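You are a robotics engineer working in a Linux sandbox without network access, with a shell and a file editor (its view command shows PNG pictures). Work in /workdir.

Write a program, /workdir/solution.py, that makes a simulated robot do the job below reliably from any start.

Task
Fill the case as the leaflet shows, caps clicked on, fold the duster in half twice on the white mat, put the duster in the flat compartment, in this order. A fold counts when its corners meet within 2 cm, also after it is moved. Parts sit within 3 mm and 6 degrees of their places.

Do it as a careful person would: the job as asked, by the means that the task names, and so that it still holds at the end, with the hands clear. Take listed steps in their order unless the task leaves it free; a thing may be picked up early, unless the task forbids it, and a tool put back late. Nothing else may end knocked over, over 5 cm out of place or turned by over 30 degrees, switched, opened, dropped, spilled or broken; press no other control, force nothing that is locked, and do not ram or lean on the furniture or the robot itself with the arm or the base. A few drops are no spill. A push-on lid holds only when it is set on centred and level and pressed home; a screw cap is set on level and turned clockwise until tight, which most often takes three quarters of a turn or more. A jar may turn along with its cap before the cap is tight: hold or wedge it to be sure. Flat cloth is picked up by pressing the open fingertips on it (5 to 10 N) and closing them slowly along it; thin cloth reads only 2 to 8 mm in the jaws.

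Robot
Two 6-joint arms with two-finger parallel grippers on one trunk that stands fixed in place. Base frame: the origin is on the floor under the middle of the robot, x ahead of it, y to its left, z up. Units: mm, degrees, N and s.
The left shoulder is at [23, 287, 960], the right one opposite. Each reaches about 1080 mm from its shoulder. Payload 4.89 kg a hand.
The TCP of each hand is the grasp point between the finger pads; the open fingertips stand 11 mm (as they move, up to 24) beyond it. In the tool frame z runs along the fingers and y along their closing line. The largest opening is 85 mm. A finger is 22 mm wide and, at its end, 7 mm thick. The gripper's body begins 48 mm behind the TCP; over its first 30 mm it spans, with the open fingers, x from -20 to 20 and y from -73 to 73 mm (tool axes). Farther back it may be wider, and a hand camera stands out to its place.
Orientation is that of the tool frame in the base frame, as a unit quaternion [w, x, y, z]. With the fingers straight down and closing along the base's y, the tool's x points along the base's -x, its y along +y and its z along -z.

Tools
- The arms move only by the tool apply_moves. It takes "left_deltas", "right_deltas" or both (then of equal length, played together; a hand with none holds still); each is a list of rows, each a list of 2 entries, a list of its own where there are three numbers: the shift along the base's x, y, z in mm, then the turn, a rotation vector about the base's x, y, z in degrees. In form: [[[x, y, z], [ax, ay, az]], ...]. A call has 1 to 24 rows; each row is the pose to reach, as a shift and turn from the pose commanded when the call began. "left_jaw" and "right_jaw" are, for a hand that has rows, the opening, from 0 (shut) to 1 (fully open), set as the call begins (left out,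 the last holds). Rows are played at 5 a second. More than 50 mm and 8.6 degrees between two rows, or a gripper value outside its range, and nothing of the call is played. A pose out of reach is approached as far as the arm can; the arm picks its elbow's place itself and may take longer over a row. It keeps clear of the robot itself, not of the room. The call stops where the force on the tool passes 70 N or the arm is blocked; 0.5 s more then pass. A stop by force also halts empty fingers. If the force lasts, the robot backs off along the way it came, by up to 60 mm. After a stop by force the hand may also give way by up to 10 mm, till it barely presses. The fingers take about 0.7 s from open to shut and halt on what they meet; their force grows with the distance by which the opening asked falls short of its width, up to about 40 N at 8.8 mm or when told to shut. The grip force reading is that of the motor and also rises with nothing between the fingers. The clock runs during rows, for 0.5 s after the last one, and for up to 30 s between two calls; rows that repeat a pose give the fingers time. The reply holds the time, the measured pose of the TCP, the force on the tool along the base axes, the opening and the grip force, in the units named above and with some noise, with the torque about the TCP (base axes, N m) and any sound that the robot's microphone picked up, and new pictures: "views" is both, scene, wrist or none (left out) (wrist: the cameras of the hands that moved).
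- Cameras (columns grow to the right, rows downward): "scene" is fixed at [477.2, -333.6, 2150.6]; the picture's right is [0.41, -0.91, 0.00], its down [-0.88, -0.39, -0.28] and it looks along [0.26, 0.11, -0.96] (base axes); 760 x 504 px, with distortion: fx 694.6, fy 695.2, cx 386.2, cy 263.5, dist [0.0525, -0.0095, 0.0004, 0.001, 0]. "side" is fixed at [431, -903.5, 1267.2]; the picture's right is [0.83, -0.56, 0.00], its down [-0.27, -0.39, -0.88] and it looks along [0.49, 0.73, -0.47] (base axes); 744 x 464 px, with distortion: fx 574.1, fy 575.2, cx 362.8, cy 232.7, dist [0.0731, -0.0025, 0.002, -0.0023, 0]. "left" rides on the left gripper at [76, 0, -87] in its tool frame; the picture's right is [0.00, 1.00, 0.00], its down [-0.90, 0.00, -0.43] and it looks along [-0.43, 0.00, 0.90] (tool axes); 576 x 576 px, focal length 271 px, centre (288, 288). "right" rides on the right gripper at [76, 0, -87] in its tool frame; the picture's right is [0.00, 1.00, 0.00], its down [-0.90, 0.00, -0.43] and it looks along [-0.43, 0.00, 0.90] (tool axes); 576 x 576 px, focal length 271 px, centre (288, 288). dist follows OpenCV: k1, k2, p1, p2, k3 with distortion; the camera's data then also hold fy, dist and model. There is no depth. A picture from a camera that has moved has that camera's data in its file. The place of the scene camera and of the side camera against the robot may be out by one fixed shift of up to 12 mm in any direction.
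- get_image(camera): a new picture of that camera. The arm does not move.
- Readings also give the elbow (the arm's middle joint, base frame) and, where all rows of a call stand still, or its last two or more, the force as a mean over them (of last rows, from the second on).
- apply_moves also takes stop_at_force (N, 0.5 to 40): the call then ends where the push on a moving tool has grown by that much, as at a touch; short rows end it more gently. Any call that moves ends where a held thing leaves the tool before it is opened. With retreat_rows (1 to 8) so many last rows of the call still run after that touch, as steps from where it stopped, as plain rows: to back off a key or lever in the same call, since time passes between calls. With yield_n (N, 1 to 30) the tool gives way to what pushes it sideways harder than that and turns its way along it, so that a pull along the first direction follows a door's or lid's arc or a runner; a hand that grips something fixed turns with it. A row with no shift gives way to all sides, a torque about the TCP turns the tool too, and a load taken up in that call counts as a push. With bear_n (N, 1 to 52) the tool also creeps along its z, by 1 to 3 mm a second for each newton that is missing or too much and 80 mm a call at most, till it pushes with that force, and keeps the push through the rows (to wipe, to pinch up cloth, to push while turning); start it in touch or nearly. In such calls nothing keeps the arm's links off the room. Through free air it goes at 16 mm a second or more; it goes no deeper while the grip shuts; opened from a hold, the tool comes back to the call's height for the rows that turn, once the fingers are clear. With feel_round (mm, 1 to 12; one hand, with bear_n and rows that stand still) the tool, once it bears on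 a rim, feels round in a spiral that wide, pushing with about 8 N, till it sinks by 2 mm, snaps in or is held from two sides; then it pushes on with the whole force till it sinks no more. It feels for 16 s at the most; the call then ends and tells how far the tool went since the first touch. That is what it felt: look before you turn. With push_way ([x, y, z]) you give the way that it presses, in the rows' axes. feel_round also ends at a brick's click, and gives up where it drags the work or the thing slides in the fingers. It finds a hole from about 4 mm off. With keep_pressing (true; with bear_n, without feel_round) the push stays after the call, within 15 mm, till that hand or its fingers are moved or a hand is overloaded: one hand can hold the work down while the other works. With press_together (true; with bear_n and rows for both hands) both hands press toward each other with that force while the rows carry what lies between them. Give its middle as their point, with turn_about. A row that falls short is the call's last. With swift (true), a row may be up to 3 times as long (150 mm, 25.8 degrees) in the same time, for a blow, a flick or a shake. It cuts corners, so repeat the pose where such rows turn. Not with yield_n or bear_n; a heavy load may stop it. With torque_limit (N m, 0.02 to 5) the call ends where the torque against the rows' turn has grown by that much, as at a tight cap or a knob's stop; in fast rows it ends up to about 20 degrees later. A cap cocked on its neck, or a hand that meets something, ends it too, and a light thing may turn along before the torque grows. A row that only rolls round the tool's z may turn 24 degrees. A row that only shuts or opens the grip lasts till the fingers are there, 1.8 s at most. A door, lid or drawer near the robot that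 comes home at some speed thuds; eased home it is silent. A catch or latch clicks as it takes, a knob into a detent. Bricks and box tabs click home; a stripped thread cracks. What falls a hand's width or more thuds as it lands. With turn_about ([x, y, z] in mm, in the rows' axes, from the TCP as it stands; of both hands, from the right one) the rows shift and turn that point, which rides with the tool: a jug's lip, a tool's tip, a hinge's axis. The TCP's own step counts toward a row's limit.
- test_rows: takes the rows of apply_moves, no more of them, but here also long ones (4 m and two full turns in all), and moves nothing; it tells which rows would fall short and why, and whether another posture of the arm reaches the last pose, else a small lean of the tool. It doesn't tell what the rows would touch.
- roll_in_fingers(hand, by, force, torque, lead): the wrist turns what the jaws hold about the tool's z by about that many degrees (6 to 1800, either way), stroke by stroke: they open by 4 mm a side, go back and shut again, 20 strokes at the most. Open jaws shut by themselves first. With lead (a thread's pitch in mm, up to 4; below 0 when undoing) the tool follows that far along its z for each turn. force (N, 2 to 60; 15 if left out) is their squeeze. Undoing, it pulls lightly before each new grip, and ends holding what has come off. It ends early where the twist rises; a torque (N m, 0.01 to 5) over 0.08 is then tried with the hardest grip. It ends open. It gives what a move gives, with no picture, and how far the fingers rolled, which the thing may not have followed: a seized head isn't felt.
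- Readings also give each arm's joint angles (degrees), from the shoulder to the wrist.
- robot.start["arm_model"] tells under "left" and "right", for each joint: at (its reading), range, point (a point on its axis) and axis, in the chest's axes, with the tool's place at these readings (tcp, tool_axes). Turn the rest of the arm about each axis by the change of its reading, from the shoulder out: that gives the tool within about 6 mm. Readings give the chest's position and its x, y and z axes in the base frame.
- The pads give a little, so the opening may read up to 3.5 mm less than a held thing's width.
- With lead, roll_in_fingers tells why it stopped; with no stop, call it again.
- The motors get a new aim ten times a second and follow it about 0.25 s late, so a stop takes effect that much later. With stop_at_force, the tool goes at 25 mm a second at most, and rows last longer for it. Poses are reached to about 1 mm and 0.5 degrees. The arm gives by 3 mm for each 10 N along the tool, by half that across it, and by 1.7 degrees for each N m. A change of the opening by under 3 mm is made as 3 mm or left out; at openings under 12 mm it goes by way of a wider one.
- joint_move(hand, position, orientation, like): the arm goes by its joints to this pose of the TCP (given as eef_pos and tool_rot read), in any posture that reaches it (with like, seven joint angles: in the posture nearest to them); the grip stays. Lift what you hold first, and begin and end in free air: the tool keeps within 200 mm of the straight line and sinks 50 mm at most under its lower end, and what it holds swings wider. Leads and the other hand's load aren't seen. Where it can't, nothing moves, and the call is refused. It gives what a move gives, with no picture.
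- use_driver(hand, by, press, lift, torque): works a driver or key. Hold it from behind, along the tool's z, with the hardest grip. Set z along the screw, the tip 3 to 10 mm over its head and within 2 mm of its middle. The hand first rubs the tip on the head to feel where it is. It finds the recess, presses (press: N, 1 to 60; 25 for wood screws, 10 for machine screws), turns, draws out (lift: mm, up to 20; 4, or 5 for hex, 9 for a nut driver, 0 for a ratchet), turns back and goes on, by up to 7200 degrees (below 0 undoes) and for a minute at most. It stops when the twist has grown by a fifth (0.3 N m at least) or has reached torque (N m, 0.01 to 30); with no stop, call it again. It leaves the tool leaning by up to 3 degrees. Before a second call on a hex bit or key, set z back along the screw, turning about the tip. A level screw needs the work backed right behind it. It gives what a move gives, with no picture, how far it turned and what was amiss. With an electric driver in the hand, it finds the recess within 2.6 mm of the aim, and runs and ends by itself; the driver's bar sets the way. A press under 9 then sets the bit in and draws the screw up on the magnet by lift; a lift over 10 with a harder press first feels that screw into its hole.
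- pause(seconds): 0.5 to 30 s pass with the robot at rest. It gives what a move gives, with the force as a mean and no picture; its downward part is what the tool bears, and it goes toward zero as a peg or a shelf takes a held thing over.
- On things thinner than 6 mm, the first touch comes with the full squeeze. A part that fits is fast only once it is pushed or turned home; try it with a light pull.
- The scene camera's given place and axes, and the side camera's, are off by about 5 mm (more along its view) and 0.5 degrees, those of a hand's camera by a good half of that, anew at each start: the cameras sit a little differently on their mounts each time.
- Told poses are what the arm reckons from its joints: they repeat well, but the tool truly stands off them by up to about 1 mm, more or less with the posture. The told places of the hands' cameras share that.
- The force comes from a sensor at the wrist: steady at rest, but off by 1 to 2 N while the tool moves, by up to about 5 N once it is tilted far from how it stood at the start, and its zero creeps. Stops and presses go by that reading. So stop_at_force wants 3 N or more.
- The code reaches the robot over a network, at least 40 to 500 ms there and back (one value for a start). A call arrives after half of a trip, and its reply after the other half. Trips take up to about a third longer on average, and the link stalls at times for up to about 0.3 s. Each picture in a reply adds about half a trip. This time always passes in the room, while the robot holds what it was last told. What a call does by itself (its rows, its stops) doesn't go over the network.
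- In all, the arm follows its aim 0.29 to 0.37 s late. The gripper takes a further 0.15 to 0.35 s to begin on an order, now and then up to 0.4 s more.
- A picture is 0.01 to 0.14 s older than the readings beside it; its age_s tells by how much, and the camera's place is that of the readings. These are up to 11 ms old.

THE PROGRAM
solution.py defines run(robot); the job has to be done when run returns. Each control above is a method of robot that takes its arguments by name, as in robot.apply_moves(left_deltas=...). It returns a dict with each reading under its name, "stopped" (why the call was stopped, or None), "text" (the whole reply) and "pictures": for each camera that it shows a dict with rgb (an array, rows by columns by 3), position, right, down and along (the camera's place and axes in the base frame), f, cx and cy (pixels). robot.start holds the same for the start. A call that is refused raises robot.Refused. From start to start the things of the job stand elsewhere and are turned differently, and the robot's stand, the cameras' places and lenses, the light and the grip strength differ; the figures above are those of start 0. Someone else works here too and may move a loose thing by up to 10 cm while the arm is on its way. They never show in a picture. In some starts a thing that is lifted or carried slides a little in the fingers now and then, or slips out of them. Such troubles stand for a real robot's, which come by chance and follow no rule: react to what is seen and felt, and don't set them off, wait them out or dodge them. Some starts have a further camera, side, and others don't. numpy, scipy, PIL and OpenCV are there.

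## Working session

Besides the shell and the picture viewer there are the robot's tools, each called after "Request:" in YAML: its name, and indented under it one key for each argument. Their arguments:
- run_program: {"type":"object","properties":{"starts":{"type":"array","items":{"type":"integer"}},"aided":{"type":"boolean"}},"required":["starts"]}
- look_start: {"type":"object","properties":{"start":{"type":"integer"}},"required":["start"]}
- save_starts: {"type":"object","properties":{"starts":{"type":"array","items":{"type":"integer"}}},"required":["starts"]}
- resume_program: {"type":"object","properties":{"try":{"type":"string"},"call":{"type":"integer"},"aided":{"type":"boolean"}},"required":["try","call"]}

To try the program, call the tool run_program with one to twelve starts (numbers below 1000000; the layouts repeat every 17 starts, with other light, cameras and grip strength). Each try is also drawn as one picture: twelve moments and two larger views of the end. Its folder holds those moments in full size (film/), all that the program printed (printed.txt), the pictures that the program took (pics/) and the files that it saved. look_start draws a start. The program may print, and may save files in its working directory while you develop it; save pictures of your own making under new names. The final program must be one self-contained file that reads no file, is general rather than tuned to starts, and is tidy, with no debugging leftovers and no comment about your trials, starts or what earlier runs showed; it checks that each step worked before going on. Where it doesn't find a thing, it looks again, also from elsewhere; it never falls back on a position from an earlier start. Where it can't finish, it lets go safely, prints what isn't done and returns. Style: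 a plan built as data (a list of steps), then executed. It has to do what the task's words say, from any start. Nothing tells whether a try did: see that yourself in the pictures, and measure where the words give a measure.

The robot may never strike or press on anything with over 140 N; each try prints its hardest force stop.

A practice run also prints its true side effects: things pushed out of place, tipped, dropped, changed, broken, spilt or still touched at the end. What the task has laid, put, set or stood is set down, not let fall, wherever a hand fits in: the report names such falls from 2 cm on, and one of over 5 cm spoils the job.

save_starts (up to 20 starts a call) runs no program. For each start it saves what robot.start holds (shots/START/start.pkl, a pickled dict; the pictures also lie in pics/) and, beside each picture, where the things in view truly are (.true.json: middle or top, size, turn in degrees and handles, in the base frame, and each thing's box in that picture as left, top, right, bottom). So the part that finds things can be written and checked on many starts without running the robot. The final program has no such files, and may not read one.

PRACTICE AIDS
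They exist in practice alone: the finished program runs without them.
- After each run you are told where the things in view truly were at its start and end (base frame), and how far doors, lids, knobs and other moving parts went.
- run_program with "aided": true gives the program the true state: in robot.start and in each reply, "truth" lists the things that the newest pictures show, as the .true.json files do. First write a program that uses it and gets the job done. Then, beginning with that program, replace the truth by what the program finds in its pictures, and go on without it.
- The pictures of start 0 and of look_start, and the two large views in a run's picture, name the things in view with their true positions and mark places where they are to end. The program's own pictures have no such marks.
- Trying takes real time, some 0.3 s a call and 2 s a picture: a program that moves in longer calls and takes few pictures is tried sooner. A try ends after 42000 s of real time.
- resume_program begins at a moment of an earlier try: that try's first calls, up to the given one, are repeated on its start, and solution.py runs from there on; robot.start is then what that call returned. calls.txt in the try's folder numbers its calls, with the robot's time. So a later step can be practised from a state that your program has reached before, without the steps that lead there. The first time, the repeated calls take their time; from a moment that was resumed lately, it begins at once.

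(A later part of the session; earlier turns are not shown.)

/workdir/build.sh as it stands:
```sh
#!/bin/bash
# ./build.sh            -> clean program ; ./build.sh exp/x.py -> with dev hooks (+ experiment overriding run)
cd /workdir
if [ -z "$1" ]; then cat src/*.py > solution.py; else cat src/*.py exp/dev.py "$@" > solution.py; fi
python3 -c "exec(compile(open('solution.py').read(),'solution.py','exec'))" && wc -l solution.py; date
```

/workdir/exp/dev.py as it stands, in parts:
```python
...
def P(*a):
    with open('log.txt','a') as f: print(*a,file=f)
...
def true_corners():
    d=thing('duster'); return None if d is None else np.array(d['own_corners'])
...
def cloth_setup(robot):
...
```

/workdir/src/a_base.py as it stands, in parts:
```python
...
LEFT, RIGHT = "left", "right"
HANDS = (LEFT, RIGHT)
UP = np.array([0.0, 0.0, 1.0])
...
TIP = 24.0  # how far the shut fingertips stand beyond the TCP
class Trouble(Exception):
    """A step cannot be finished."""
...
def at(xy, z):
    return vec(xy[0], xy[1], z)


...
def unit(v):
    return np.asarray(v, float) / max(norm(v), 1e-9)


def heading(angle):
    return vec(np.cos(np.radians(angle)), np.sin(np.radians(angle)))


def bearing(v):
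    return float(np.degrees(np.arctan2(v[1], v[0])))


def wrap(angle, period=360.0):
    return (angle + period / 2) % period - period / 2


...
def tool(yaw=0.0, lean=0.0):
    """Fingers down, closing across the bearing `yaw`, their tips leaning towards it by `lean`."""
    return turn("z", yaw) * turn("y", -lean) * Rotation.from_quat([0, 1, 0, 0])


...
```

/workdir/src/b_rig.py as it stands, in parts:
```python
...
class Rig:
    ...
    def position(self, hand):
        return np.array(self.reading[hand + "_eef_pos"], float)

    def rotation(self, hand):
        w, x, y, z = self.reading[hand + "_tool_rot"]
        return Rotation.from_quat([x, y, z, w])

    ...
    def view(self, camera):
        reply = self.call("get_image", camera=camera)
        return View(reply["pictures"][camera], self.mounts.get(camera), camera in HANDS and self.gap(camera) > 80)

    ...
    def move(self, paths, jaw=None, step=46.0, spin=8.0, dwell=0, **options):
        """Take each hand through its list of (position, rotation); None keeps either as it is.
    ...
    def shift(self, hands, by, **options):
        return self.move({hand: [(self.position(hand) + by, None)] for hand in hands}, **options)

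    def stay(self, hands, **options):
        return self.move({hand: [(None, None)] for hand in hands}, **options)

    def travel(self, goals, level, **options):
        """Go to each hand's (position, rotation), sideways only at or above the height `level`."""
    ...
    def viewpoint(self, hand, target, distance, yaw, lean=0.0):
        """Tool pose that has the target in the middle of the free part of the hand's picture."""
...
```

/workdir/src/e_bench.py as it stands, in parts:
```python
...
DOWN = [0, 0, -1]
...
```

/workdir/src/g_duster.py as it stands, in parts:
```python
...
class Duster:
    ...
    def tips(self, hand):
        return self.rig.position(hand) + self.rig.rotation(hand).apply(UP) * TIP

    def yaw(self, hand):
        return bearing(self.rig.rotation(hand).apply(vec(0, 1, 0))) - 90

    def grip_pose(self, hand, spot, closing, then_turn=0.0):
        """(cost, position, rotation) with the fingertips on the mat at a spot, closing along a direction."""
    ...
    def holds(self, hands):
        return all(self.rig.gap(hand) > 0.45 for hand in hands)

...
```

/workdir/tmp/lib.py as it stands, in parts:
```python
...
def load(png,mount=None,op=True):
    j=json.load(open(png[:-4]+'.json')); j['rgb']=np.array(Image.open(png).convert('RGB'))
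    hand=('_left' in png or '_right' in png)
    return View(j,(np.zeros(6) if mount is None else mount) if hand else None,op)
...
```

```bash
cd /workdir && cat src/d_vision.py; cat tmp/mont.py; ls runs/013_start7 runs/013_start7/film; cut -c1-250 runs/013_start7/log.txt
```

```text
# ---------------------------------------------------------------- finding things

def colours(view):
    """Soft masks of the colours that tell the things apart."""
    blurred = cv2.GaussianBlur(view.rgb.astype(np.float32) / 255, (0, 0), 0.5)
    hue, sat, value = np.moveaxis(cv2.cvtColor(blurred, cv2.COLOR_RGB2HSV), -1, 0)

    def hued(middle, half, least):
        return (ramp(np.abs(wrap(hue - middle)), half + 5, half) * ramp(sat, least - 0.1, least)
                * ramp(value, 0.08, 0.16))

    teal = hued(182, 16, 0.3)
    table = cv2.blur(teal * value, (121, 121)) / (cv2.blur(teal, (121, 121)) + 1e-3) + 1e-3
    light = ramp(value / table, 1.12, 1.35)
    grey = ramp(sat, 0.28, 0.16)
    return {"red": hued(351, 16, 0.3), "orange": hued(18, 6, 0.55), "yellow": hued(48, 14, 0.3),
            "green": hued(131, 16, 0.35), "blue": hued(223, 12, 0.35), "lens": hued(233, 11, 0.25),
            "teal": teal * light, "table": teal * (1 - light), "grey": grey,
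            "white": grey * ramp(value, 0.35, 0.5), "dark": ramp(value, 0.45, 0.3) * ramp(sat, 0.55, 0.4),
            "purple": hued(268, 20, 0.25)}


def mask_of(masks, names):
    """The mask of any of the named colours, or after "not" of none of them."""
    mask = np.minimum(sum(masks[name] for name in names.split() if name != "not"), 1)
    return 1 - mask if names.startswith("not") else mask


def oblong_mean(plan, mask, inner, outer):
    """For each cell, the mean of a mask between two rectangles (half sizes in mm) round it."""
    sizes = [2 * np.round(np.broadcast_to(half, 2) / plan.scale).astype(int) + 1 for half in (inner, outer)]
    small, large = (cv2.boxFilter(plan.of(mask), -1, size.tolist(), normalize=False,
                                  borderType=cv2.BORDER_CONSTANT) for size in sizes)
    return (large - small) / (sizes[1].prod() - sizes[0].prod())


def find_mat(view, middle, half, scale):
    """The middle of the white mat, or None."""
    masks, plan = colours(view), Plan(view, middle, half, TABLE + 2, scale)
    score = (oblong_mean(plan, mask_of(masks, "white purple"), 0, MAT / 2 - 2)
             * oblong_mean(plan, mask_of(masks, "table teal"), MAT / 2, MAT / 2 + 20)
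             * ramp(oblong_mean(plan, masks["purple"], 0, MAT / 2), 0.01, 0.04))
    found = plan.peaks(score, 0.25, MAT, 1)
    return found[0][1] if found else None


def guess_case(view, middle, half):
    """Places where the case may lie, the likeliest first."""
    masks, plan = colours(view), Plan(view, middle, half, RIM, 6)
    score = (oblong_mean(plan, mask_of(masks, "grey dark"), 0, CASE / 2 - 10)
             * oblong_mean(plan, mask_of(masks, "table teal"), CASE / 2, CASE / 2 + 30))
    return [place for _, place in plan.peaks(score, 0.15, 200, 3)]


def find_dots(view, middle, half):
    """Pixels of the case's coloured dots within `half` mm of a place; two of the three will do."""
    masks, plan = colours(view), Plan(view, middle, half, RIM)
    around = plan.ring_mean(masks["grey"], 7, 9)
    whole = plan.ring_mean(view.free, 0, 7) > 0.99
    spots = {name: plan.peaks(plan.ring_mean(masks[name], 0, 4) * around * whole, 0.3, 10, 4) for name in DOTS}
    best = (0, {})
    for names in [tuple(DOTS), *itertools.combinations(DOTS, 2)]:
        for chosen in itertools.product(*(spots[name] for name in names)):
            places = {name: place for name, (_, place) in zip(names, chosen)}
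            case = Case.through(places)
            if abs(case.yaw) < 60 and all(norm(case.place(DOTS[n]) - places[n]) < 3 for n in names):
                best = max(best, (sum(score for score, _ in chosen), places), key=lambda b: b[0])
    pixels = {}
    for name, place in best[1].items():
        close = Plan(view, place, 8, RIM, 0.25)
        chroma = np.ptp(close.rgb, axis=-1)
        moments = cv2.moments(ramp(chroma, 0.3 * chroma.max(), 0.7 * chroma.max()))
        cell = vec(moments["m10"], moments["m01"]) / moments["m00"]
        pixels[name] = view.project(at(close.place(cell), RIM))
    return pixels


def case_from(view, dots):
    return Case.through({name: view.on_plane(pixel, RIM)[:2] for name, pixel in dots.items()})


def mat_edges(view, middle):
    """(outward bearing, pixel) for points on the edges of the mat that lies about the given place."""
    masks, found = colours(view), []
    images = (masks["white"], mask_of(masks, "table teal"), view.rgb[..., 0].astype(np.float32))
    depths = np.arange(-45, 45, 0.5)
    for angle, along in itertools.product((0, 90, 180, 270), range(-135, 136, 15)):
        places = middle + (MAT / 2 + depths[:, None]) * heading(angle) + along * heading(angle + 90)
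        pixels = view.project(np.column_stack([places, np.full(len(places), TABLE + 2)]))
        white, table, red = (view.sample(pixels, image) * view.sees(pixels) for image in images)
        step = [white[i - 18:i - 6].mean() * table[i + 6:i + 18].mean() for i in range(18, len(depths) - 18)]
        if max(step) > 0.6:
            i = 18 + int(np.mean(np.flatnonzero(step > 0.9 * max(step))))
            share = ramp(red[i - 12:i + 12], red[i + 12:i + 18].mean(), red[i - 18:i - 12].mean())
            found.append((angle, pixels[int(round(i - 12.5 + share.sum()))]))
    return found


def fit_mount(sightings, errors, first):
    """How a hand camera truly sits, a thing's measures and the misfit, from (view, marks) at several poses."""
    def misfit(x):
        for view, _ in sightings:
            view.correct(x[:6])
        return np.concatenate([x[:3] / 3, x[3:6] / 0.3] + [errors(*sighting, x[6:]) for sighting in sightings])

    fit = least_squares(misfit, np.r_[np.zeros(6), first], loss="soft_l1", f_scale=2)
    return fit.x[:6], fit.x[6:], float(np.sqrt(np.mean(fit.fun ** 2)))


def dot_errors(view, dots, pose):
    case = Case(pose[:2], pose[2])
    return np.ravel([view.project(at(case.place(DOTS[name]), RIM)) - pixel for name, pixel in dots.items()]) / 0.25


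def mat_errors(view, edges, pose):
    angles, pixels = (np.array(column, float) for column in zip(*edges))
    places = view.on_plane(pixels, TABLE + 2)[:, :2] - pose[:2]
    return (places * heading(angles + pose[2]).T).sum(1) - MAT / 2


def likeness(view, masks, name, foot, half):
    """A ground plan, how much each of its cells looks like the part's foot, and where that can be told."""
    score, seen = 1.0, True
    for names, height, inner, outer, enough in KINDS[name].marks:
        if foot[2] > TABLE and (names == "table" or names.startswith("not")):
            continue
        plan = Plan(view, foot, half, foot[2] + height, 2.0)
        shown = plan.ring_mean(view.free, inner, outer)
        share = plan.ring_mean(mask_of(masks, names), inner, outer) / np.maximum(shown, 0.1)
        score = score * ramp(share, 0, enough)
        seen = seen & (shown > (0.5 if outer > KINDS[name].radius else 0.9))
    return plan, score * seen, seen


def envelope(name, foot):
    """Points round a standing part."""
    kind = KINDS[name]
    ring = (kind.radius + 2) * heading(np.arange(0, 360, 30)).T
    return np.array([foot + at(point, z) for point in ring for z in (0, min(kind.height, 82))])


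def edge_lines(name, foot, eye):
    """The lines along which a part shows sharp edges to a camera at `eye`."""
    lines = []
    for height, radius, half in KINDS[name].edges:
        angles = bearing(eye - foot) + np.linspace(-half, half, int(half / 3))
        lines.append(foot + np.column_stack([radius * heading(angles).T, np.full(len(angles), height)]))
    if name == "blower":
        middle, axes = foot + UP * BULB[0], BULB[1]
        sight = (eye - middle) / axes
        across = unit(np.cross(sight, vec(0.3, 1, 0)))
        circle = heading(np.linspace(0, 360, 90)).T @ np.array([across, np.cross(unit(sight), across)])
        lines.append(middle + axes * (sight / norm(sight) ** 2 + circle * np.sqrt(1 - norm(sight) ** -2)))
    return lines


def fit_part(view, name, foot):
    """The place of a part to a fraction of a millimetre, from its edges and a rough place."""
    image = cv2.GaussianBlur(view.rgb.astype(np.float32), (0, 0), 0.7)
    for step, count in ((0.8, 8), (0.2, 5)):
        lines = edge_lines(name, foot, view.position)
        tangents = np.vstack([np.gradient(view.project(line), axis=0) for line in lines])
        normals = 0.7 * tangents[:, ::-1] * (1, -1) / np.linalg.norm(tangents, axis=1, keepdims=True)
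        shifts = step * np.array([(i, j, 0) for i in range(-count, count + 1) for j in range(-count, count + 1)])
        pixels = view.project(np.vstack(lines) + shifts[:, None])
        contrast = np.linalg.norm(view.sample(pixels + normals, image) - view.sample(pixels - normals, image), axis=2)
        foot = foot + shifts[np.sqrt(contrast).mean(1).argmax()]
    return foot[:2]
import sys, cv2, numpy as np
# usage: mont.py out cols scale [r] files...
out=sys.argv[1]; cols=int(sys.argv[2]); sc=float(sys.argv[3]); fs=sys.argv[4:]
ims=[]
for f in fs:
    im=cv2.imread(f)
    im=cv2.resize(im,None,fx=sc,fy=sc,interpolation=cv2.INTER_CUBIC if sc>1 else cv2.INTER_AREA)
    cv2.putText(im,f.split('/')[-1][:-4],(3,14),0,0.5,(0,255,255),1); ims.append(im)
H=max(i.shape[0] for i in ims); W=max(i.shape[1] for i in ims)
rows=(len(ims)+cols-1)//cols
M=np.zeros((H*rows,W*cols,3),np.uint8)
for k,i in enumerate(ims): M[k//cols*H:k//cols*H+i.shape[0],k%cols*W:k%cols*W+i.shape[1]]=i
cv2.imwrite(out,M)
runs/013_start7:
calls.txt
film
film.png
log.txt
o011.pkl
o011.png
o021.pkl
o021.png
pics
printed.txt
solution.py

runs/013_start7/film:
00_79s.png
01_85s.png
02_85s.png
03_90s.png
04_90s.png
05_97s.png
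06_97s.png
07_103s.png
08_103s.png
09_111s.png
10_111s.png
11_117s.png
VARIANT 0a
#1 t=83 r=10 xpinch  l[794.8 390.1 801. ] F[0 0 0] g44.9/0 r[784.2 156.1 802.7] F[0 0 0] g43.9/0 [[799,135,744],[543,164,743],[541,423,743],[811,403,743]] 0.95 
#2 t=84 r=14 xpinch  l[794.3 388.9 766.6] F[0 0 0] g44.9/0 r[784.5 156.1 768.1] F[0 0 0] g43.9/0 [[799,135,744],[543,164,743],[541,423,743],[811,403,743]] 0.95 
#3 t=85 r=22 xpinch  l[794.8 389.  764.1] F[-1  0  9] g45.1/2 r[784.3 155.6 766. ] F[0 0 8] g44.4/1 [[799,135,744],[543,164,743],[541,423,743],[811,403,743]] 0.95 
#4 t=88 r=46 xpinch  l[794.5 389.2 766.4] F[-2  0  8] g1.9/37 r[783.3 156.4 767.8] F[-4  0  8] g1.9/38 [[782,138,743],[544,163,743],[554,424,743],[796,404,744]] 0.92 
dragged [7. 0.]
#5 t=90 r=77 xfold/carry  l[603.6 408.1 769.4] F[0 0 0] g1.9/37 r[570.9 171.6 770.4] F[1 0 2] g1.9/38 [[570,150,748],[544,163,743],[554,424,743],[605,423,747]] 0.50 
#6 t=90 r=81 snapshot get_image [[570,150,748],[544,163,743],[554,424,743],[605,423,747]] 0.51 
#7 t=92 r=96 let_go  l[603.8 408.1 769.6] F[0 0 0] g31.9/0 r[571.  171.6 769.1] F[0 0 0] g31.9/0 [[568,156,759],[534,168,743],[554,424,743],[597,425,756]] 0.51 
#8 t=94 r=102 let_go  l[603.5 408.2 829.1] F[0 0 0] g31.9/0 r[571.1 171.4 828.9] F[0 0 0] g31.9/0 [[557,157,758],[533,168,743],[554,424,743],[597,425,756]] 0.51 
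FOLD1 [43, 1, 13] [24, -11, 15]
#9 t=97 r=108 park  r[ 630.1 -100.3  972.9] F[0 0 1] g31.9/0 [[557,157,758],[533,168,743],[554,424,743],[597,425,756]] 0.51 
#10 t=100 r=115 look  l[ 725.3  300.2 1042.9] F[0 0 0] g31.9/0 [[557,157,758],[533,168,743],[554,424,743],[597,425,756]] 0.51 
#11 t=100 r=116 look get_image [[557,157,758],[533,168,743],[554,424,743],[597,425,756]] 0.51 
OUTLINE o011 cover 0.502 whole True tips [695, 413]:0.52 [551, 419]*2:0.56 [539, 163]*1:0.00 edges []
[[534. 156.]
 [662. 137.]
 [696. 410.]
 [555. 422.]]
#12 t=103 r=121 xpinch  l[616.8 399.7 801.3] F[0 0 1] g49.9/0 [[557,157,758],[533,168,743],[554,424,743],[597,425,756]] 0.51 
#13 t=104 r=125 xpinch  l[616.7 399.6 767.4] F[0 0 1] g49.9/0 [[557,157,758],[533,168,743],[554,424,743],[597,425,756]] 0.51 
#14 t=106 r=131 xpinch  l[616.9 400.6 762.9] F[-2  2 10] g50.9/2 [[556,157,758],[533,168,743],[554,424,743],[599,426,760]] 0.52 
#15 t=108 r=155 xpinch  l[617.2 398.1 766.6] F[-3 -4 13] g8.4/38 [[543,180,762],[533,168,743],[557,422,743],[607,413,752]] 0.47 
dragged [-7.  11.5]
#16 t=111 r=180 xfold/carry  l[587.8 202.  774.5] F[0 0 1] g7.9/38 [[546,179,760],[533,168,743],[534,231,758],[577,216,762]] 0.27 
#17 t=111 r=184 snapshot get_image [[546,179,760],[533,168,743],[534,231,758],[577,216,762]] 0.27 
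#18 t=113 r=200 let_go  l[587.8 202.3 774.6] F[0 0 0] g31.9/0 [[547,179,758],[533,168,743],[521,201,756],[572,183,767]] 0.27 
#19 t=114 r=207 let_go  l[587.4 202.2 834.7] F[0 0 0] g31.9/0 [[547,179,758],[533,168,743],[521,201,756],[572,182,767]] 0.27 
FOLD2 [51, -19, 11] [14, 11, 15] [25, 3, 9] [-12, 33, 13]
#20 t=117 r=210 look  l[ 726.3  299.7 1042.5] F[0 0 0] g31.9/0 [[547,179,758],[533,168,743],[521,201,756],[572,182,767]] 0.27 
#21 t=117 r=212 look get_image [[547,179,758],[533,168,743],[521,201,756],[572,182,767]] 0.27 
OUTLINE o021 cover 0.258 whole True tips [540, 300]:0.16 [518, 195]*2:0.04 edges []
[[520. 157.]
 [652. 142.]
 [681. 276.]
 [541. 301.]]
```

```bash
cd /workdir && python3 - <<'E'
import json,glob
f=sorted(glob.glob('shots/7/**/*.true.json',recursive=True)); print(f)
d=json.load(open([x for x in f if 'scene' in x][0]))
print(type(d))
for t in (d if isinstance(d,list) else d.get('things',d)):
    if any(k in t['name'] for k in ('duster','case','compart','mat')): print(json.dumps(t))
E
ls runs/013_start7/pics; cat runs/013_start7/printed.txt | tail -30
```

```text
['shots/7/pics/000_left.true.json', 'shots/7/pics/000_right.true.json', 'shots/7/pics/000_scene.true.json', 'shots/7/pics/000_side.true.json']
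<class 'dict'>
{"name": "eyepiece case", "centre": [709.0, -2.0, 752.0], "size": [198.0, 324.0, 24.0], "yaw": -93.0, "tilt": 0, "foot_top_z": [740.0, 764.0], "box": [310, 171, 468, 382]}
{"name": "duster", "centre": [613.0, 290.0, 762.0], "corners": [[664.0, 176.0, 743.0], [642.0, 366.0, 779.0], [596.0, 371.0, 743.0], [597.0, 166.0, 754.0]], "top_z": 803.0, "own_corners": [[596.0, 371.0, 743.0], [623.0, 298.0, 742.0], [664.0, 176.0, 743.0], [575.0, 270.0, 742.0]], "lies_open": 0.2, "box": [142, 274, 282, 341]}
{"name": "white mat", "top": [690.0, 300.0, 742.0], "size": [336.0, 336.0], "yaw": -90.0}
{"name": "flat compartment", "top": [643.0, 2.0, 745.0], "size": [188.0, 182.0], "yaw": -93.0}
049_left.json
049_left.png
057_side.json
057_side.png
063_left.json
063_left.png
071_side.json
071_side.png
075_left.json
075_left.png
```

View /workdir/runs/013_start7/film.png

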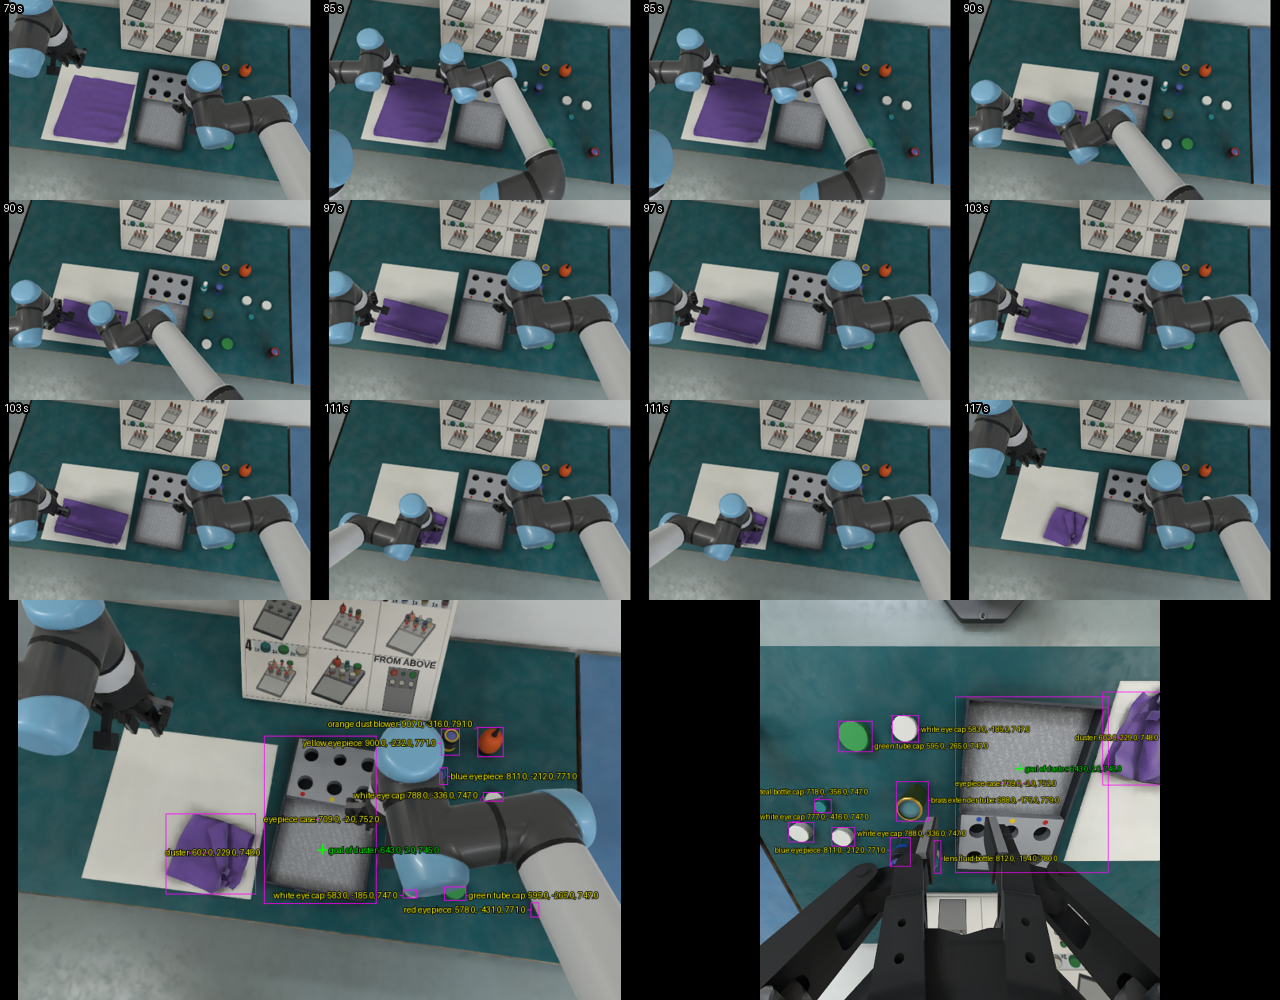

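```bash
cd /workdir && python3 - <<'E'
import cv2,numpy as np
a=cv2.imread('runs/013_start7/pics/063_left.png')[40:330,100:480]
b=cv2.imread('runs/013_start7/pics/075_left.png')[40:330,100:480]
import json
print(json.load(open('runs/013_start7/pics/057_side.json')).keys())
c=cv2.imread('runs/013_start7/pics/057_side.png'); d=cv2.imread('runs/013_start7/pics/071_side.png')
print(c.shape)
up=lambda i,s: cv2.resize(i,None,fx=s,fy=s,interpolation=cv2.INTER_CUBIC)
cv2.imwrite('tmp/m.png',np.hstack([up(a,2),up(b,2)]))
E
```

```text
dict_keys(['position', 'right', 'down', 'along', 'f', 'cx', 'cy', 'fy', 'dist', 'model', 'age_s'])
(464, 744, 3)
```

View /workdir/tmp/m.png

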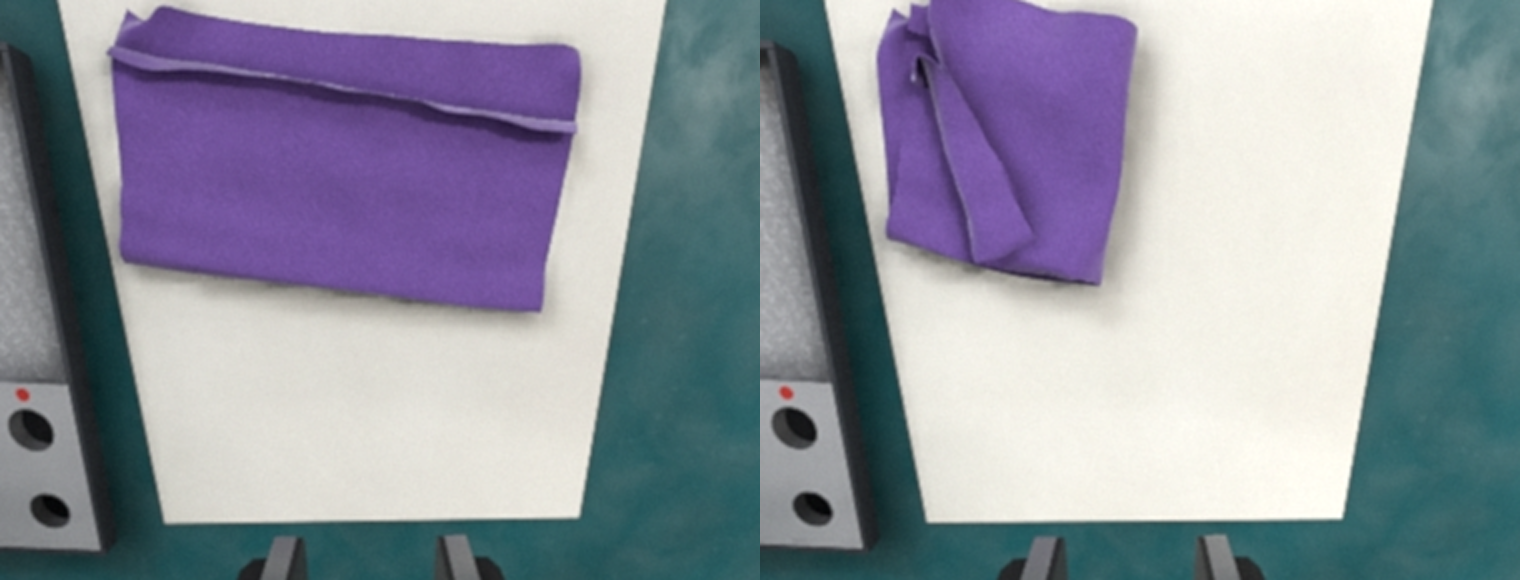

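```bash
cd /workdir
cat > exp/x_fold1.py <<'E'
def variant():
    q=open('/workdir/exp/queue').read().strip().split('\n'); open('/workdir/exp/queue','w').write('\n'.join(q[1:])); P('VARIANT',q[0]); return eval('dict(%s)'%q[0])
def corners_now():
    C=true_corners()[:,:2]; m=C.mean(0); o=sorted(range(4),key=lambda i:bearing(C[i]-m))
    return C[o],o   # NR, FR, FL, NL
def rolled(out,angle): return Rotation.from_rotvec(at(heading(bearing(out)+90),0)*angle,degrees=True)
def xpinch(d,grips,g,force,floor=0,roll=0):
    rig=d.rig
    poses={h:d.grip_pose(h,*gr)[1:] for h,gr in grips.items()}
    poses={h:(p,rolled(-grips[h][1],roll)*r) for h,(p,r) in poses.items()}
    rig.travel({h:(p+UP*30,r) for h,(p,r) in poses.items()},830,jaw=g)
    rig.move({h:[(p+UP*(0.5+floor),r)] for h,(p,r) in poses.items()},step=22)
    rig.stay(grips,bear_n=force,push_way=DOWN,dwell=2); rig.stay(grips,bear_n=force,push_way=DOWN,dwell=1,jaw=0)
    if not d.holds(grips): raise Trouble('empty')
def dist(i,j): C=true_corners(); return (C[i]-C[j]).round().astype(int).tolist()
def pose(tips,yaw,out,tilt):
    r=rolled(out,tilt)*tool(yaw); return tips-r.apply(UP)*TIP,r
def run(robot):
    try: run1(robot)
    except Trouble as e: P('TROUBLE',e)
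def run1(robot):
    V=variant(); G=V.get
    rig,b,d=cloth_setup(robot); b.tops={}; DEV['cloth']=2
    C,o=corners_now()
    n=unit(C[0]+C[3]-C[1]-C[2]); grips={}; inw={}; along={}
    g,D=G('g',44),G('D',38)
    for h,k,other in ((LEFT,2,1),(RIGHT,1,2)):
        along[h]=unit(C[other]-C[k])
        if G('diag'): inw[h]=unit(n+along[h]); a=C[k]+inw[h]*D
        else: inw[h]=n; a=C[k]+along[h]*12+n*D
        grips[h]=(a-inw[h]*g/2,inw[h])
    if G('diag'):
        xpinch(d,{LEFT:grips[LEFT]},g,8)
        rig.shift([LEFT],at(along[LEFT]*G('slack',0),6))
        c=true_corners()[o[1],:2]; xpinch(d,{RIGHT:(c+inw[RIGHT]*(D-g/2),inw[RIGHT])},g,8)
    else: xpinch(d,grips,g,8)
    outs={h:-(inw[h]-2*(inw[h]@n)*n) for h in HANDS}
    p0={h:d.tips(h)[:2] for h in HANDS}; y0={h:d.yaw(h) for h in HANDS}
    dy={h:wrap(-2*(bearing(inw[h])-bearing(n))) for h in HANDS}
    def targets():
        B=true_corners()[:,:2]; e=unit(B[o[3]]-B[o[0]]); m=(B[o[3]]+B[o[0]])/2+G('bias',0)*n
        return {h:m+e*s*(132-(0 if G('diag') else 12))-outs[h]*G('short',25) for h,s in ((LEFT,1),(RIGHT,-1))}
    tilt=G('tilt',0); low=G('low',6); top=G('top',85)
    for part in (((0.03,0.2),(0.2,0.75),(0.45,1)),((0.7,0.8),(0.9,0.35),(1,0))):
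        T=targets()
        rig.move({h:[pose(at(p0[h]+(T[h]-p0[h])*f,d.floor+low*f+z*top),y0[h]+dy[h]*f,outs[h],tilt*f) for f,z in part] for h in HANDS},step=30)
    P('HELD',dist(o[2],o[3]),dist(o[1],o[0]))
    rig.stay(HANDS,jaw=G('open',24),dwell=1)
    if G('sweep'):
        rig.move({h:[pose(at(T[h]+outs[h]*s,d.floor+G('sz',3)),y0[h]+dy[h],outs[h],tilt) for s in (2,G('sweep'))] for h in HANDS},step=12)
    rig.move({h:[(rig.position(h)-rig.rotation(h).apply(UP)*60,None)] for h in HANDS},step=30)
    P('FOLD1',dist(o[2],o[3]),dist(o[1],o[0]))
    rig.travel({RIGHT:(at(d.mat+(-60,-400),970),tool(0)),LEFT:rig.viewpoint(LEFT,at(d.mat-(40,0),742),260,0)},850)
    rig.view(LEFT)
E
cat > exp/queue <<'E'
short=30,sweep=50,sz=3
short=5,tilt=45,low=8
diag=1,short=30,sweep=45,sz=3,slack=10
E
./build.sh exp/x_fold1.py
```

```text
1447 solution.py
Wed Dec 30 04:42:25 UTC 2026
```

Request:
resume_program:
  try: "runs/011_start7"
  call: 35
  aided: true

```text
start 7: the program ran to its end; ended at 100 s after 11 calls; force stops 0; side effects: none; picture: runs/017_start7/film.png
truly, at the start (base frame, mm): eyepiece case middle [709.0, -2.0, 752.0], turned -93.0 degrees; red eyepiece middle [578.0, -431.0, 771.0], turned -46.0 degrees; yellow eyepiece middle [900.0, -232.0, 771.0], turned -87.0 degrees; blue eyepiece middle [811.0, -212.0, 771.0], turned 148.0 degrees; brass extender tube middle [688.0, -175.0, 779.0], turned 11.0 degrees; lens fluid bottle middle [812.0, -154.0, 780.0], turned -113.0 degrees; orange dust blower middle [907.0, -316.0, 791.0], turned 166.0 degrees; white eye cap middle [583.0, -185.0, 747.0], turned 90.0 degrees; white eye cap middle [777.0, -416.0, 747.0], turned -135.0 degrees; white eye cap middle [788.0, -336.0,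 747.0], turned -101.0 degrees; green tube cap middle [595.0, -265.0, 747.0], turned 113.0 degrees; teal bottle cap middle [718.0, -356.0, 747.0], turned -63.0 degrees; duster middle [613.0, 290.0, 762.0], its own corners [[596.0, 371.0, 743.0], [623.0, 298.0, 742.0], [664.0, 176.0, 743.0], [575.0, 270.0, 742.0]], 20% lying open; white mat top [690.0, 300.0, 742.0], turned -90.0 degrees; flat compartment top [643.0, 2.0, 745.0], turned -93.0 degrees
truly, at the end (base frame, mm): eyepiece case middle [709.0, -2.0, 752.0], turned -93.0 degrees; red eyepiece middle [578.0, -431.0, 771.0], turned -46.0 degrees; yellow eyepiece middle [900.0, -232.0, 771.0], turned -87.0 degrees; blue eyepiece middle [811.0, -212.0, 771.0], turned 148.0 degrees; brass extender tube middle [688.0, -175.0, 779.0], turned 11.0 degrees; lens fluid bottle middle [812.0, -154.0, 780.0], turned -113.0 degrees; orange dust blower middle [907.0, -316.0, 791.0], turned 166.0 degrees; white eye cap middle [583.0, -185.0, 747.0], turned 90.0 degrees; white eye cap middle [777.0, -416.0, 747.0], turned -135.0 degrees; white eye cap middle [788.0, -336.0, 747.0], turned -101.0 degrees; green tube cap middle [595.0, -265.0, 747.0], turned 113.0 degrees; teal bottle cap middle [718.0, -356.0, 747.0], turned -63.0 degrees; duster middle [603.0, 285.0, 747.0], its own corners [[530.0, 156.0, 762.0], [543.0, 157.0, 744.0], [554.0, 423.0, 743.0], [546.0, 419.0, 757.0]], 46% lying open; white mat top [690.0, 300.0, 742.0], turned -90.0 degrees; flat compartment top [643.0, 2.0, 745.0], turned -93.0 degrees
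```

Request:
resume_program:
  try: "runs/011_start7"
  call: 35
  aided: true

```text
start 7: the program ran to its end; ended at 100 s after 10 calls; force stops 0; side effects: none; picture: runs/018_start7/film.png
truly, at the start (base frame, mm): eyepiece case middle [709.0, -2.0, 752.0], turned -93.0 degrees; red eyepiece middle [578.0, -431.0, 771.0], turned -46.0 degrees; yellow eyepiece middle [900.0, -232.0, 771.0], turned -87.0 degrees; blue eyepiece middle [811.0, -212.0, 771.0], turned 148.0 degrees; brass extender tube middle [688.0, -175.0, 779.0], turned 11.0 degrees; lens fluid bottle middle [812.0, -154.0, 780.0], turned -113.0 degrees; orange dust blower middle [907.0, -316.0, 791.0], turned 166.0 degrees; white eye cap middle [583.0, -185.0, 747.0], turned 90.0 degrees; white eye cap middle [777.0, -416.0, 747.0], turned -135.0 degrees; white eye cap middle [788.0, -336.0, 747.0], turned -101.0 degrees; green tube cap middle [595.0, -265.0, 747.0], turned 113.0 degrees; teal bottle cap middle [718.0, -356.0, 747.0], turned -63.0 degrees; duster middle [613.0, 290.0, 762.0], its own corners [[596.0, 371.0, 743.0], [623.0, 298.0, 742.0], [664.0, 176.0, 743.0], [575.0, 270.0, 742.0]], 20% lying open; white mat top [690.0, 300.0, 742.0], turned -90.0 degrees; flat compartment top [643.0, 2.0, 745.0], turned -93.0 degrees
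truly, at the end (base frame, mm): eyepiece case middle [709.0, -2.0, 752.0], turned -93.0 degrees; red eyepiece middle [578.0, -431.0, 771.0], turned -46.0 degrees; yellow eyepiece middle [900.0, -232.0, 771.0], turned -87.0 degrees; blue eyepiece middle [811.0, -212.0, 771.0], turned 148.0 degrees; brass extender tube middle [688.0, -175.0, 779.0], turned 11.0 degrees; lens fluid bottle middle [812.0, -154.0, 780.0], turned -113.0 degrees; orange dust blower middle [907.0, -316.0, 791.0], turned 166.0 degrees; white eye cap middle [583.0, -185.0, 747.0], turned 90.0 degrees; white eye cap middle [777.0, -416.0, 747.0], turned -135.0 degrees; white eye cap middle [788.0, -336.0, 747.0], turned -101.0 degrees; green tube cap middle [595.0, -265.0, 747.0], turned 113.0 degrees; teal bottle cap middle [718.0, -356.0, 747.0], turned -63.0 degrees; duster middle [604.0, 285.0, 746.0], its own corners [[533.0, 157.0, 767.0], [543.0, 158.0, 744.0], [556.0, 423.0, 743.0], [551.0, 419.0, 759.0]], 47% lying open; white mat top [690.0, 300.0, 742.0], turned -90.0 degrees; flat compartment top [643.0, 2.0, 745.0], turned -93.0 degrees
```

Request:
resume_program:
  try: "runs/011_start7"
  call: 35
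  aided: true

```text
start 7: the program ran to its end; ended at 111 s after 16 calls; force stops 0; side effects: none; picture: runs/019_start7/film.png
truly, at the start (base frame, mm): eyepiece case middle [709.0, -2.0, 752.0], turned -93.0 degrees; red eyepiece middle [578.0, -431.0, 771.0], turned -46.0 degrees; yellow eyepiece middle [900.0, -232.0, 771.0], turned -87.0 degrees; blue eyepiece middle [811.0, -212.0, 771.0], turned 148.0 degrees; brass extender tube middle [688.0, -175.0, 779.0], turned 11.0 degrees; lens fluid bottle middle [812.0, -154.0, 780.0], turned -113.0 degrees; orange dust blower middle [907.0, -316.0, 791.0], turned 166.0 degrees; white eye cap middle [583.0, -185.0, 747.0], turned 90.0 degrees; white eye cap middle [777.0, -416.0, 747.0], turned -135.0 degrees; white eye cap middle [788.0, -336.0, 747.0], turned -101.0 degrees; green tube cap middle [595.0, -265.0, 747.0], turned 113.0 degrees; teal bottle cap middle [718.0, -356.0, 747.0], turned -63.0 degrees; duster middle [613.0, 290.0, 762.0], its own corners [[596.0, 371.0, 743.0], [623.0, 298.0, 742.0], [664.0, 176.0, 743.0], [575.0, 270.0, 742.0]], 20% lying open; white mat top [690.0, 300.0, 742.0], turned -90.0 degrees; flat compartment top [643.0, 2.0, 745.0], turned -93.0 degrees
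truly, at the end (base frame, mm): eyepiece case middle [709.0, -2.0, 752.0], turned -93.0 degrees; red eyepiece middle [578.0, -431.0, 771.0], turned -46.0 degrees; yellow eyepiece middle [900.0, -232.0, 771.0], turned -87.0 degrees; blue eyepiece middle [811.0, -212.0, 771.0], turned 148.0 degrees; brass extender tube middle [688.0, -175.0, 779.0], turned 11.0 degrees; lens fluid bottle middle [812.0, -154.0, 780.0], turned -113.0 degrees; orange dust blower middle [907.0, -316.0, 791.0], turned 166.0 degrees; white eye cap middle [583.0, -185.0, 747.0], turned 90.0 degrees; white eye cap middle [777.0, -416.0, 747.0], turned -135.0 degrees; white eye cap middle [788.0, -336.0, 747.0], turned -101.0 degrees; green tube cap middle [595.0, -265.0, 747.0], turned 113.0 degrees; teal bottle cap middle [718.0, -356.0, 747.0], turned -63.0 degrees; duster middle [588.0, 269.0, 748.0], its own corners [[568.0, 133.0, 755.0], [548.0, 156.0, 743.0], [561.0, 419.0, 743.0], [543.0, 368.0, 755.0]], 43% lying open; white mat top [690.0, 300.0, 742.0], turned -90.0 degrees; flat compartment top [643.0, 2.0, 745.0], turned -93.0 degrees
```

```bash
cd /workdir && cat > tmp/show.sh <<'E'
#!/bin/bash
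# show.sh run... : compact logs + montage of last left pictures
cd /workdir; fs=""
for r in "$@"; do d=$(ls -d runs/${r}_*|head -1); echo "== $d"; sed -E 's/ r=[0-9]+//; s/ F\[[-0-9 ]+\]//g; s/\.[0-9]? +/ /g; s/\.[0-9]?\]/]/g' $d/log.txt | cut -c1-200 | grep -E "${PAT:-.}"; fs="$fs $(ls $d/pics/*_left.png | tail -${N:-1})"; done
python3 - $fs <<'P'
import sys,cv2,numpy as np
ims=[cv2.resize(cv2.imread(f)[20:400,60:516],None,fx=1.1,fy=1.1,interpolation=cv2.INTER_CUBIC) for f in sys.argv[1:]]
while len(ims)%3: ims.append(ims[0]*0)
cv2.imwrite('tmp/m.png',np.vstack([np.hstack(ims[i:i+3]) for i in range(0,len(ims),3)]))
P
E
chmod +x tmp/show.sh; tmp/show.sh 017 018 019
```

```text
== runs/017_start7
VARIANT short=30,sweep=50,sz=3
#1 t=82 run1/xpinch  l[795 392 796] g44.9/0 r[784 153 798] g43.9/0 [[799,135,744],[543,164,743],[541,423,743],[811,403,743]] 0.95 
#2 t=84 run1/xpinch  l[794 392 766] g44.9/0 r[784 152 767] g43.9/0 [[799,135,744],[543,164,743],[541,423,743],[811,403,743]] 0.95 
#3 t=85 run1/xpinch  l[794 392 764 ] g45.1/2 r[783 152 765] g44.9/2 [[799,135,744],[543,164,743],[541,423,743],[811,403,743]] 0.95 
#4 t=87 run1/xpinch  l[794 393 766] g1.9/38 r[782 153 768] g1.7/38 [[781,142,742],[547,161,743],[556,423,743],[795,403,746]] 0.91 
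#5 t=89 run1  l[700 399 848] g1.9/38 r[691 161 848] g1.7/38 [[691,146,825],[547,161,743],[556,423,743],[701,410,828]] 0.61 
#6 t=91 run1  l[585 409 772] g1.9/38 r[577 169 772] g1.7/37 [[577,154,749],[546,161,743],[556,423,743],[587,419,752]] 0.49 
HELD [31, -4, 9] [31, -7, 6]
#7 t=93 run1  l[585 409 772] g24.0/0 r[577 169 772] g24.5/0 [[594,147,748],[545,161,743],[556,423,743],[588,413,761]] 0.49 
#8 t=95 run1  l[535 413 769 ] g24.0/0 r[527 174 768] g24.5/0 [[541,152,744],[543,158,742],[554,423,743],[540,419,752]] 0.45 
#9 t=96 run1  l[535 413 828] g24.0/0 r[527 173 828] g24.5/0 [[530,156,762],[543,157,744],[554,423,743],[546,419,757]] 0.46 
FOLD1 [-8, -4, 14] [-13, -1, 18]
#10 t=100 run1  l[698 300 914 ] g24.0/0 r[629 -98 969] g24.5/0 [[530,156,762],[543,157,744],[554,423,743],[546,419,757]] 0.46 
#11 t=100 run1 get_image [[530,156,762],[543,157,744],[554,423,743],[546,419,757]] 0.46 
== runs/018_start7
VARIANT short=5,tilt=45,low=8
#1 t=82 run1/xpinch  l[795 392 796] g44.9/0 r[784 153 798] g43.9/0 [[799,135,744],[543,164,743],[541,423,743],[811,403,743]] 0.95 
#2 t=84 run1/xpinch  l[794 392 766] g44.9/0 r[784 152 767] g43.9/0 [[799,135,744],[543,164,743],[541,423,743],[811,403,743]] 0.95 
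#3 t=85 run1/xpinch  l[794 392 764 ] g45.1/2 r[783 152 765] g44.9/2 [[799,135,744],[543,164,743],[541,423,743],[811,403,743]] 0.95 
#4 t=87 run1/xpinch  l[794 393 766] g1.9/38 r[782 153 768] g1.7/38 [[781,142,742],[547,161,743],[556,423,743],[795,403,746]] 0.91 
#5 t=90 run1  l[680 402 849 ] g1.9/38 r[672 162 848] g1.7/38 [[680,147,826],[547,161,743],[556,423,743],[689,411,830]] 0.59 
#6 t=92 run1  l[543 413 767] g1.9/38 r[535 173 767] g1.7/37 [[551,157,751],[545,158,746],[556,423,743],[559,422,753]] 0.43 
HELD [3, -1, 10] [6, -1, 5]
#7 t=94 run1  l[543 413 767] g24.5/0 r[535 173 767] g24.7/0 [[562,151,764],[544,158,746],[556,423,743],[559,415,765]] 0.45 
#8 t=95 run1  l[501 416 808] g24.0/0 r[492 177 808] g24.5/0 [[533,157,767],[543,158,744],[556,423,743],[551,419,759]] 0.47 
FOLD1 [-5, -4, 16] [-10, -1, 23]
#9 t=99 run1  l[699 300 913] g24.0/0 r[629 -98 970] g24.5/0 [[533,157,767],[543,158,744],[556,423,743],[551,419,759]] 0.47 
#10 t=99 run1 get_image [[533,157,767],[543,158,744],[556,423,743],[551,419,759]] 0.47 
== runs/019_start7
VARIANT diag=1,short=30,sweep=45,sz=3,slack=10
#1 t=82 run1/xpinch  l[799 392 795] g44.9/0 [[799,135,744],[543,164,743],[541,423,743],[811,403,743]] 0.95 
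#2 t=83 run1/xpinch  l[798 392 767] g44.9/0 [[799,135,744],[543,164,743],[541,423,743],[811,403,743]] 0.95 
#3 t=84 run1/xpinch  l[799 392 764] g45.1/1 [[799,135,744],[543,164,743],[541,423,743],[811,403,743]] 0.95 
#4 t=86 run1/xpinch  l[799 391 766] g1.9/37 [[808,141,744],[543,165,743],[553,429,743],[801,391,749]] 0.96 
#5 t=87 run1  l[798 383 768] g1.9/38 [[808,141,744],[543,165,743],[554,430,743],[801,382,751]] 0.96 
#6 t=89 run1/xpinch  r[801 155 797] g43.9/0 [[808,141,744],[543,165,743],[554,430,743],[800,383,751]] 0.96 
#7 t=90 run1/xpinch  r[800 156 767] g43.9/0 [[808,141,744],[543,165,743],[554,430,743],[800,382,751]] 0.96 
#8 t=92 run1/xpinch  r[800 156 765] g44.4/2 [[808,141,744],[543,165,743],[554,430,743],[800,382,751]] 0.96 
#9 t=94 run1/xpinch  r[799 159 767] g1.2/37 [[805,163,745],[550,160,743],[563,418,743],[800,382,751]] 0.94 
#10 t=95 run1  l[792 383 783 ] g1.9/38 r[796 158 772] g1.2/38 [[800,161,749],[550,160,743],[563,418,743],[794,382,765]] 0.91 right hand out of reach, approached as far as the arm can: row 2 (row 2: jo
#11 t=99 run1  l[581 396 773 ] g1.9/38 r[572 176 773 ] g1.2/38 [[571,179,749],[549,160,743],[563,418,743],[579,394,755]] 0.42 
HELD [16, -24, 12] [22, 19, 6]
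#12 t=102 run1  l[580 394 773] g23.5/0 r[571 177 773] g24.5/0 [[571,184,758],[548,158,745],[563,418,743],[566,387,758]] 0.42 
#13 t=104 run1  l[555 435 767] g23.5/0 r[539 145 767] g24.5/1 [[548,142,756],[548,157,742],[561,419,742],[544,367,755]] 0.41 
#14 t=105 run1  l[555 435 827] g23.5/0 r[539 146 827] g24.5/0 [[568,133,755],[548,156,743],[561,419,743],[543,368,755]] 0.43 
FOLD1 [-18, -51, 12] [20, -23, 12]
#15 t=111 run1  l[698 299 913] g23.5/0 r[ 630 -100 969] g24.5/0 [[568,133,755],[548,156,743],[561,419,743],[543,368,755]] 0.43 
#16 t=111 run1 get_image [[568,133,755],[548,156,743],[561,419,743],[543,368,755]] 0.43 
```

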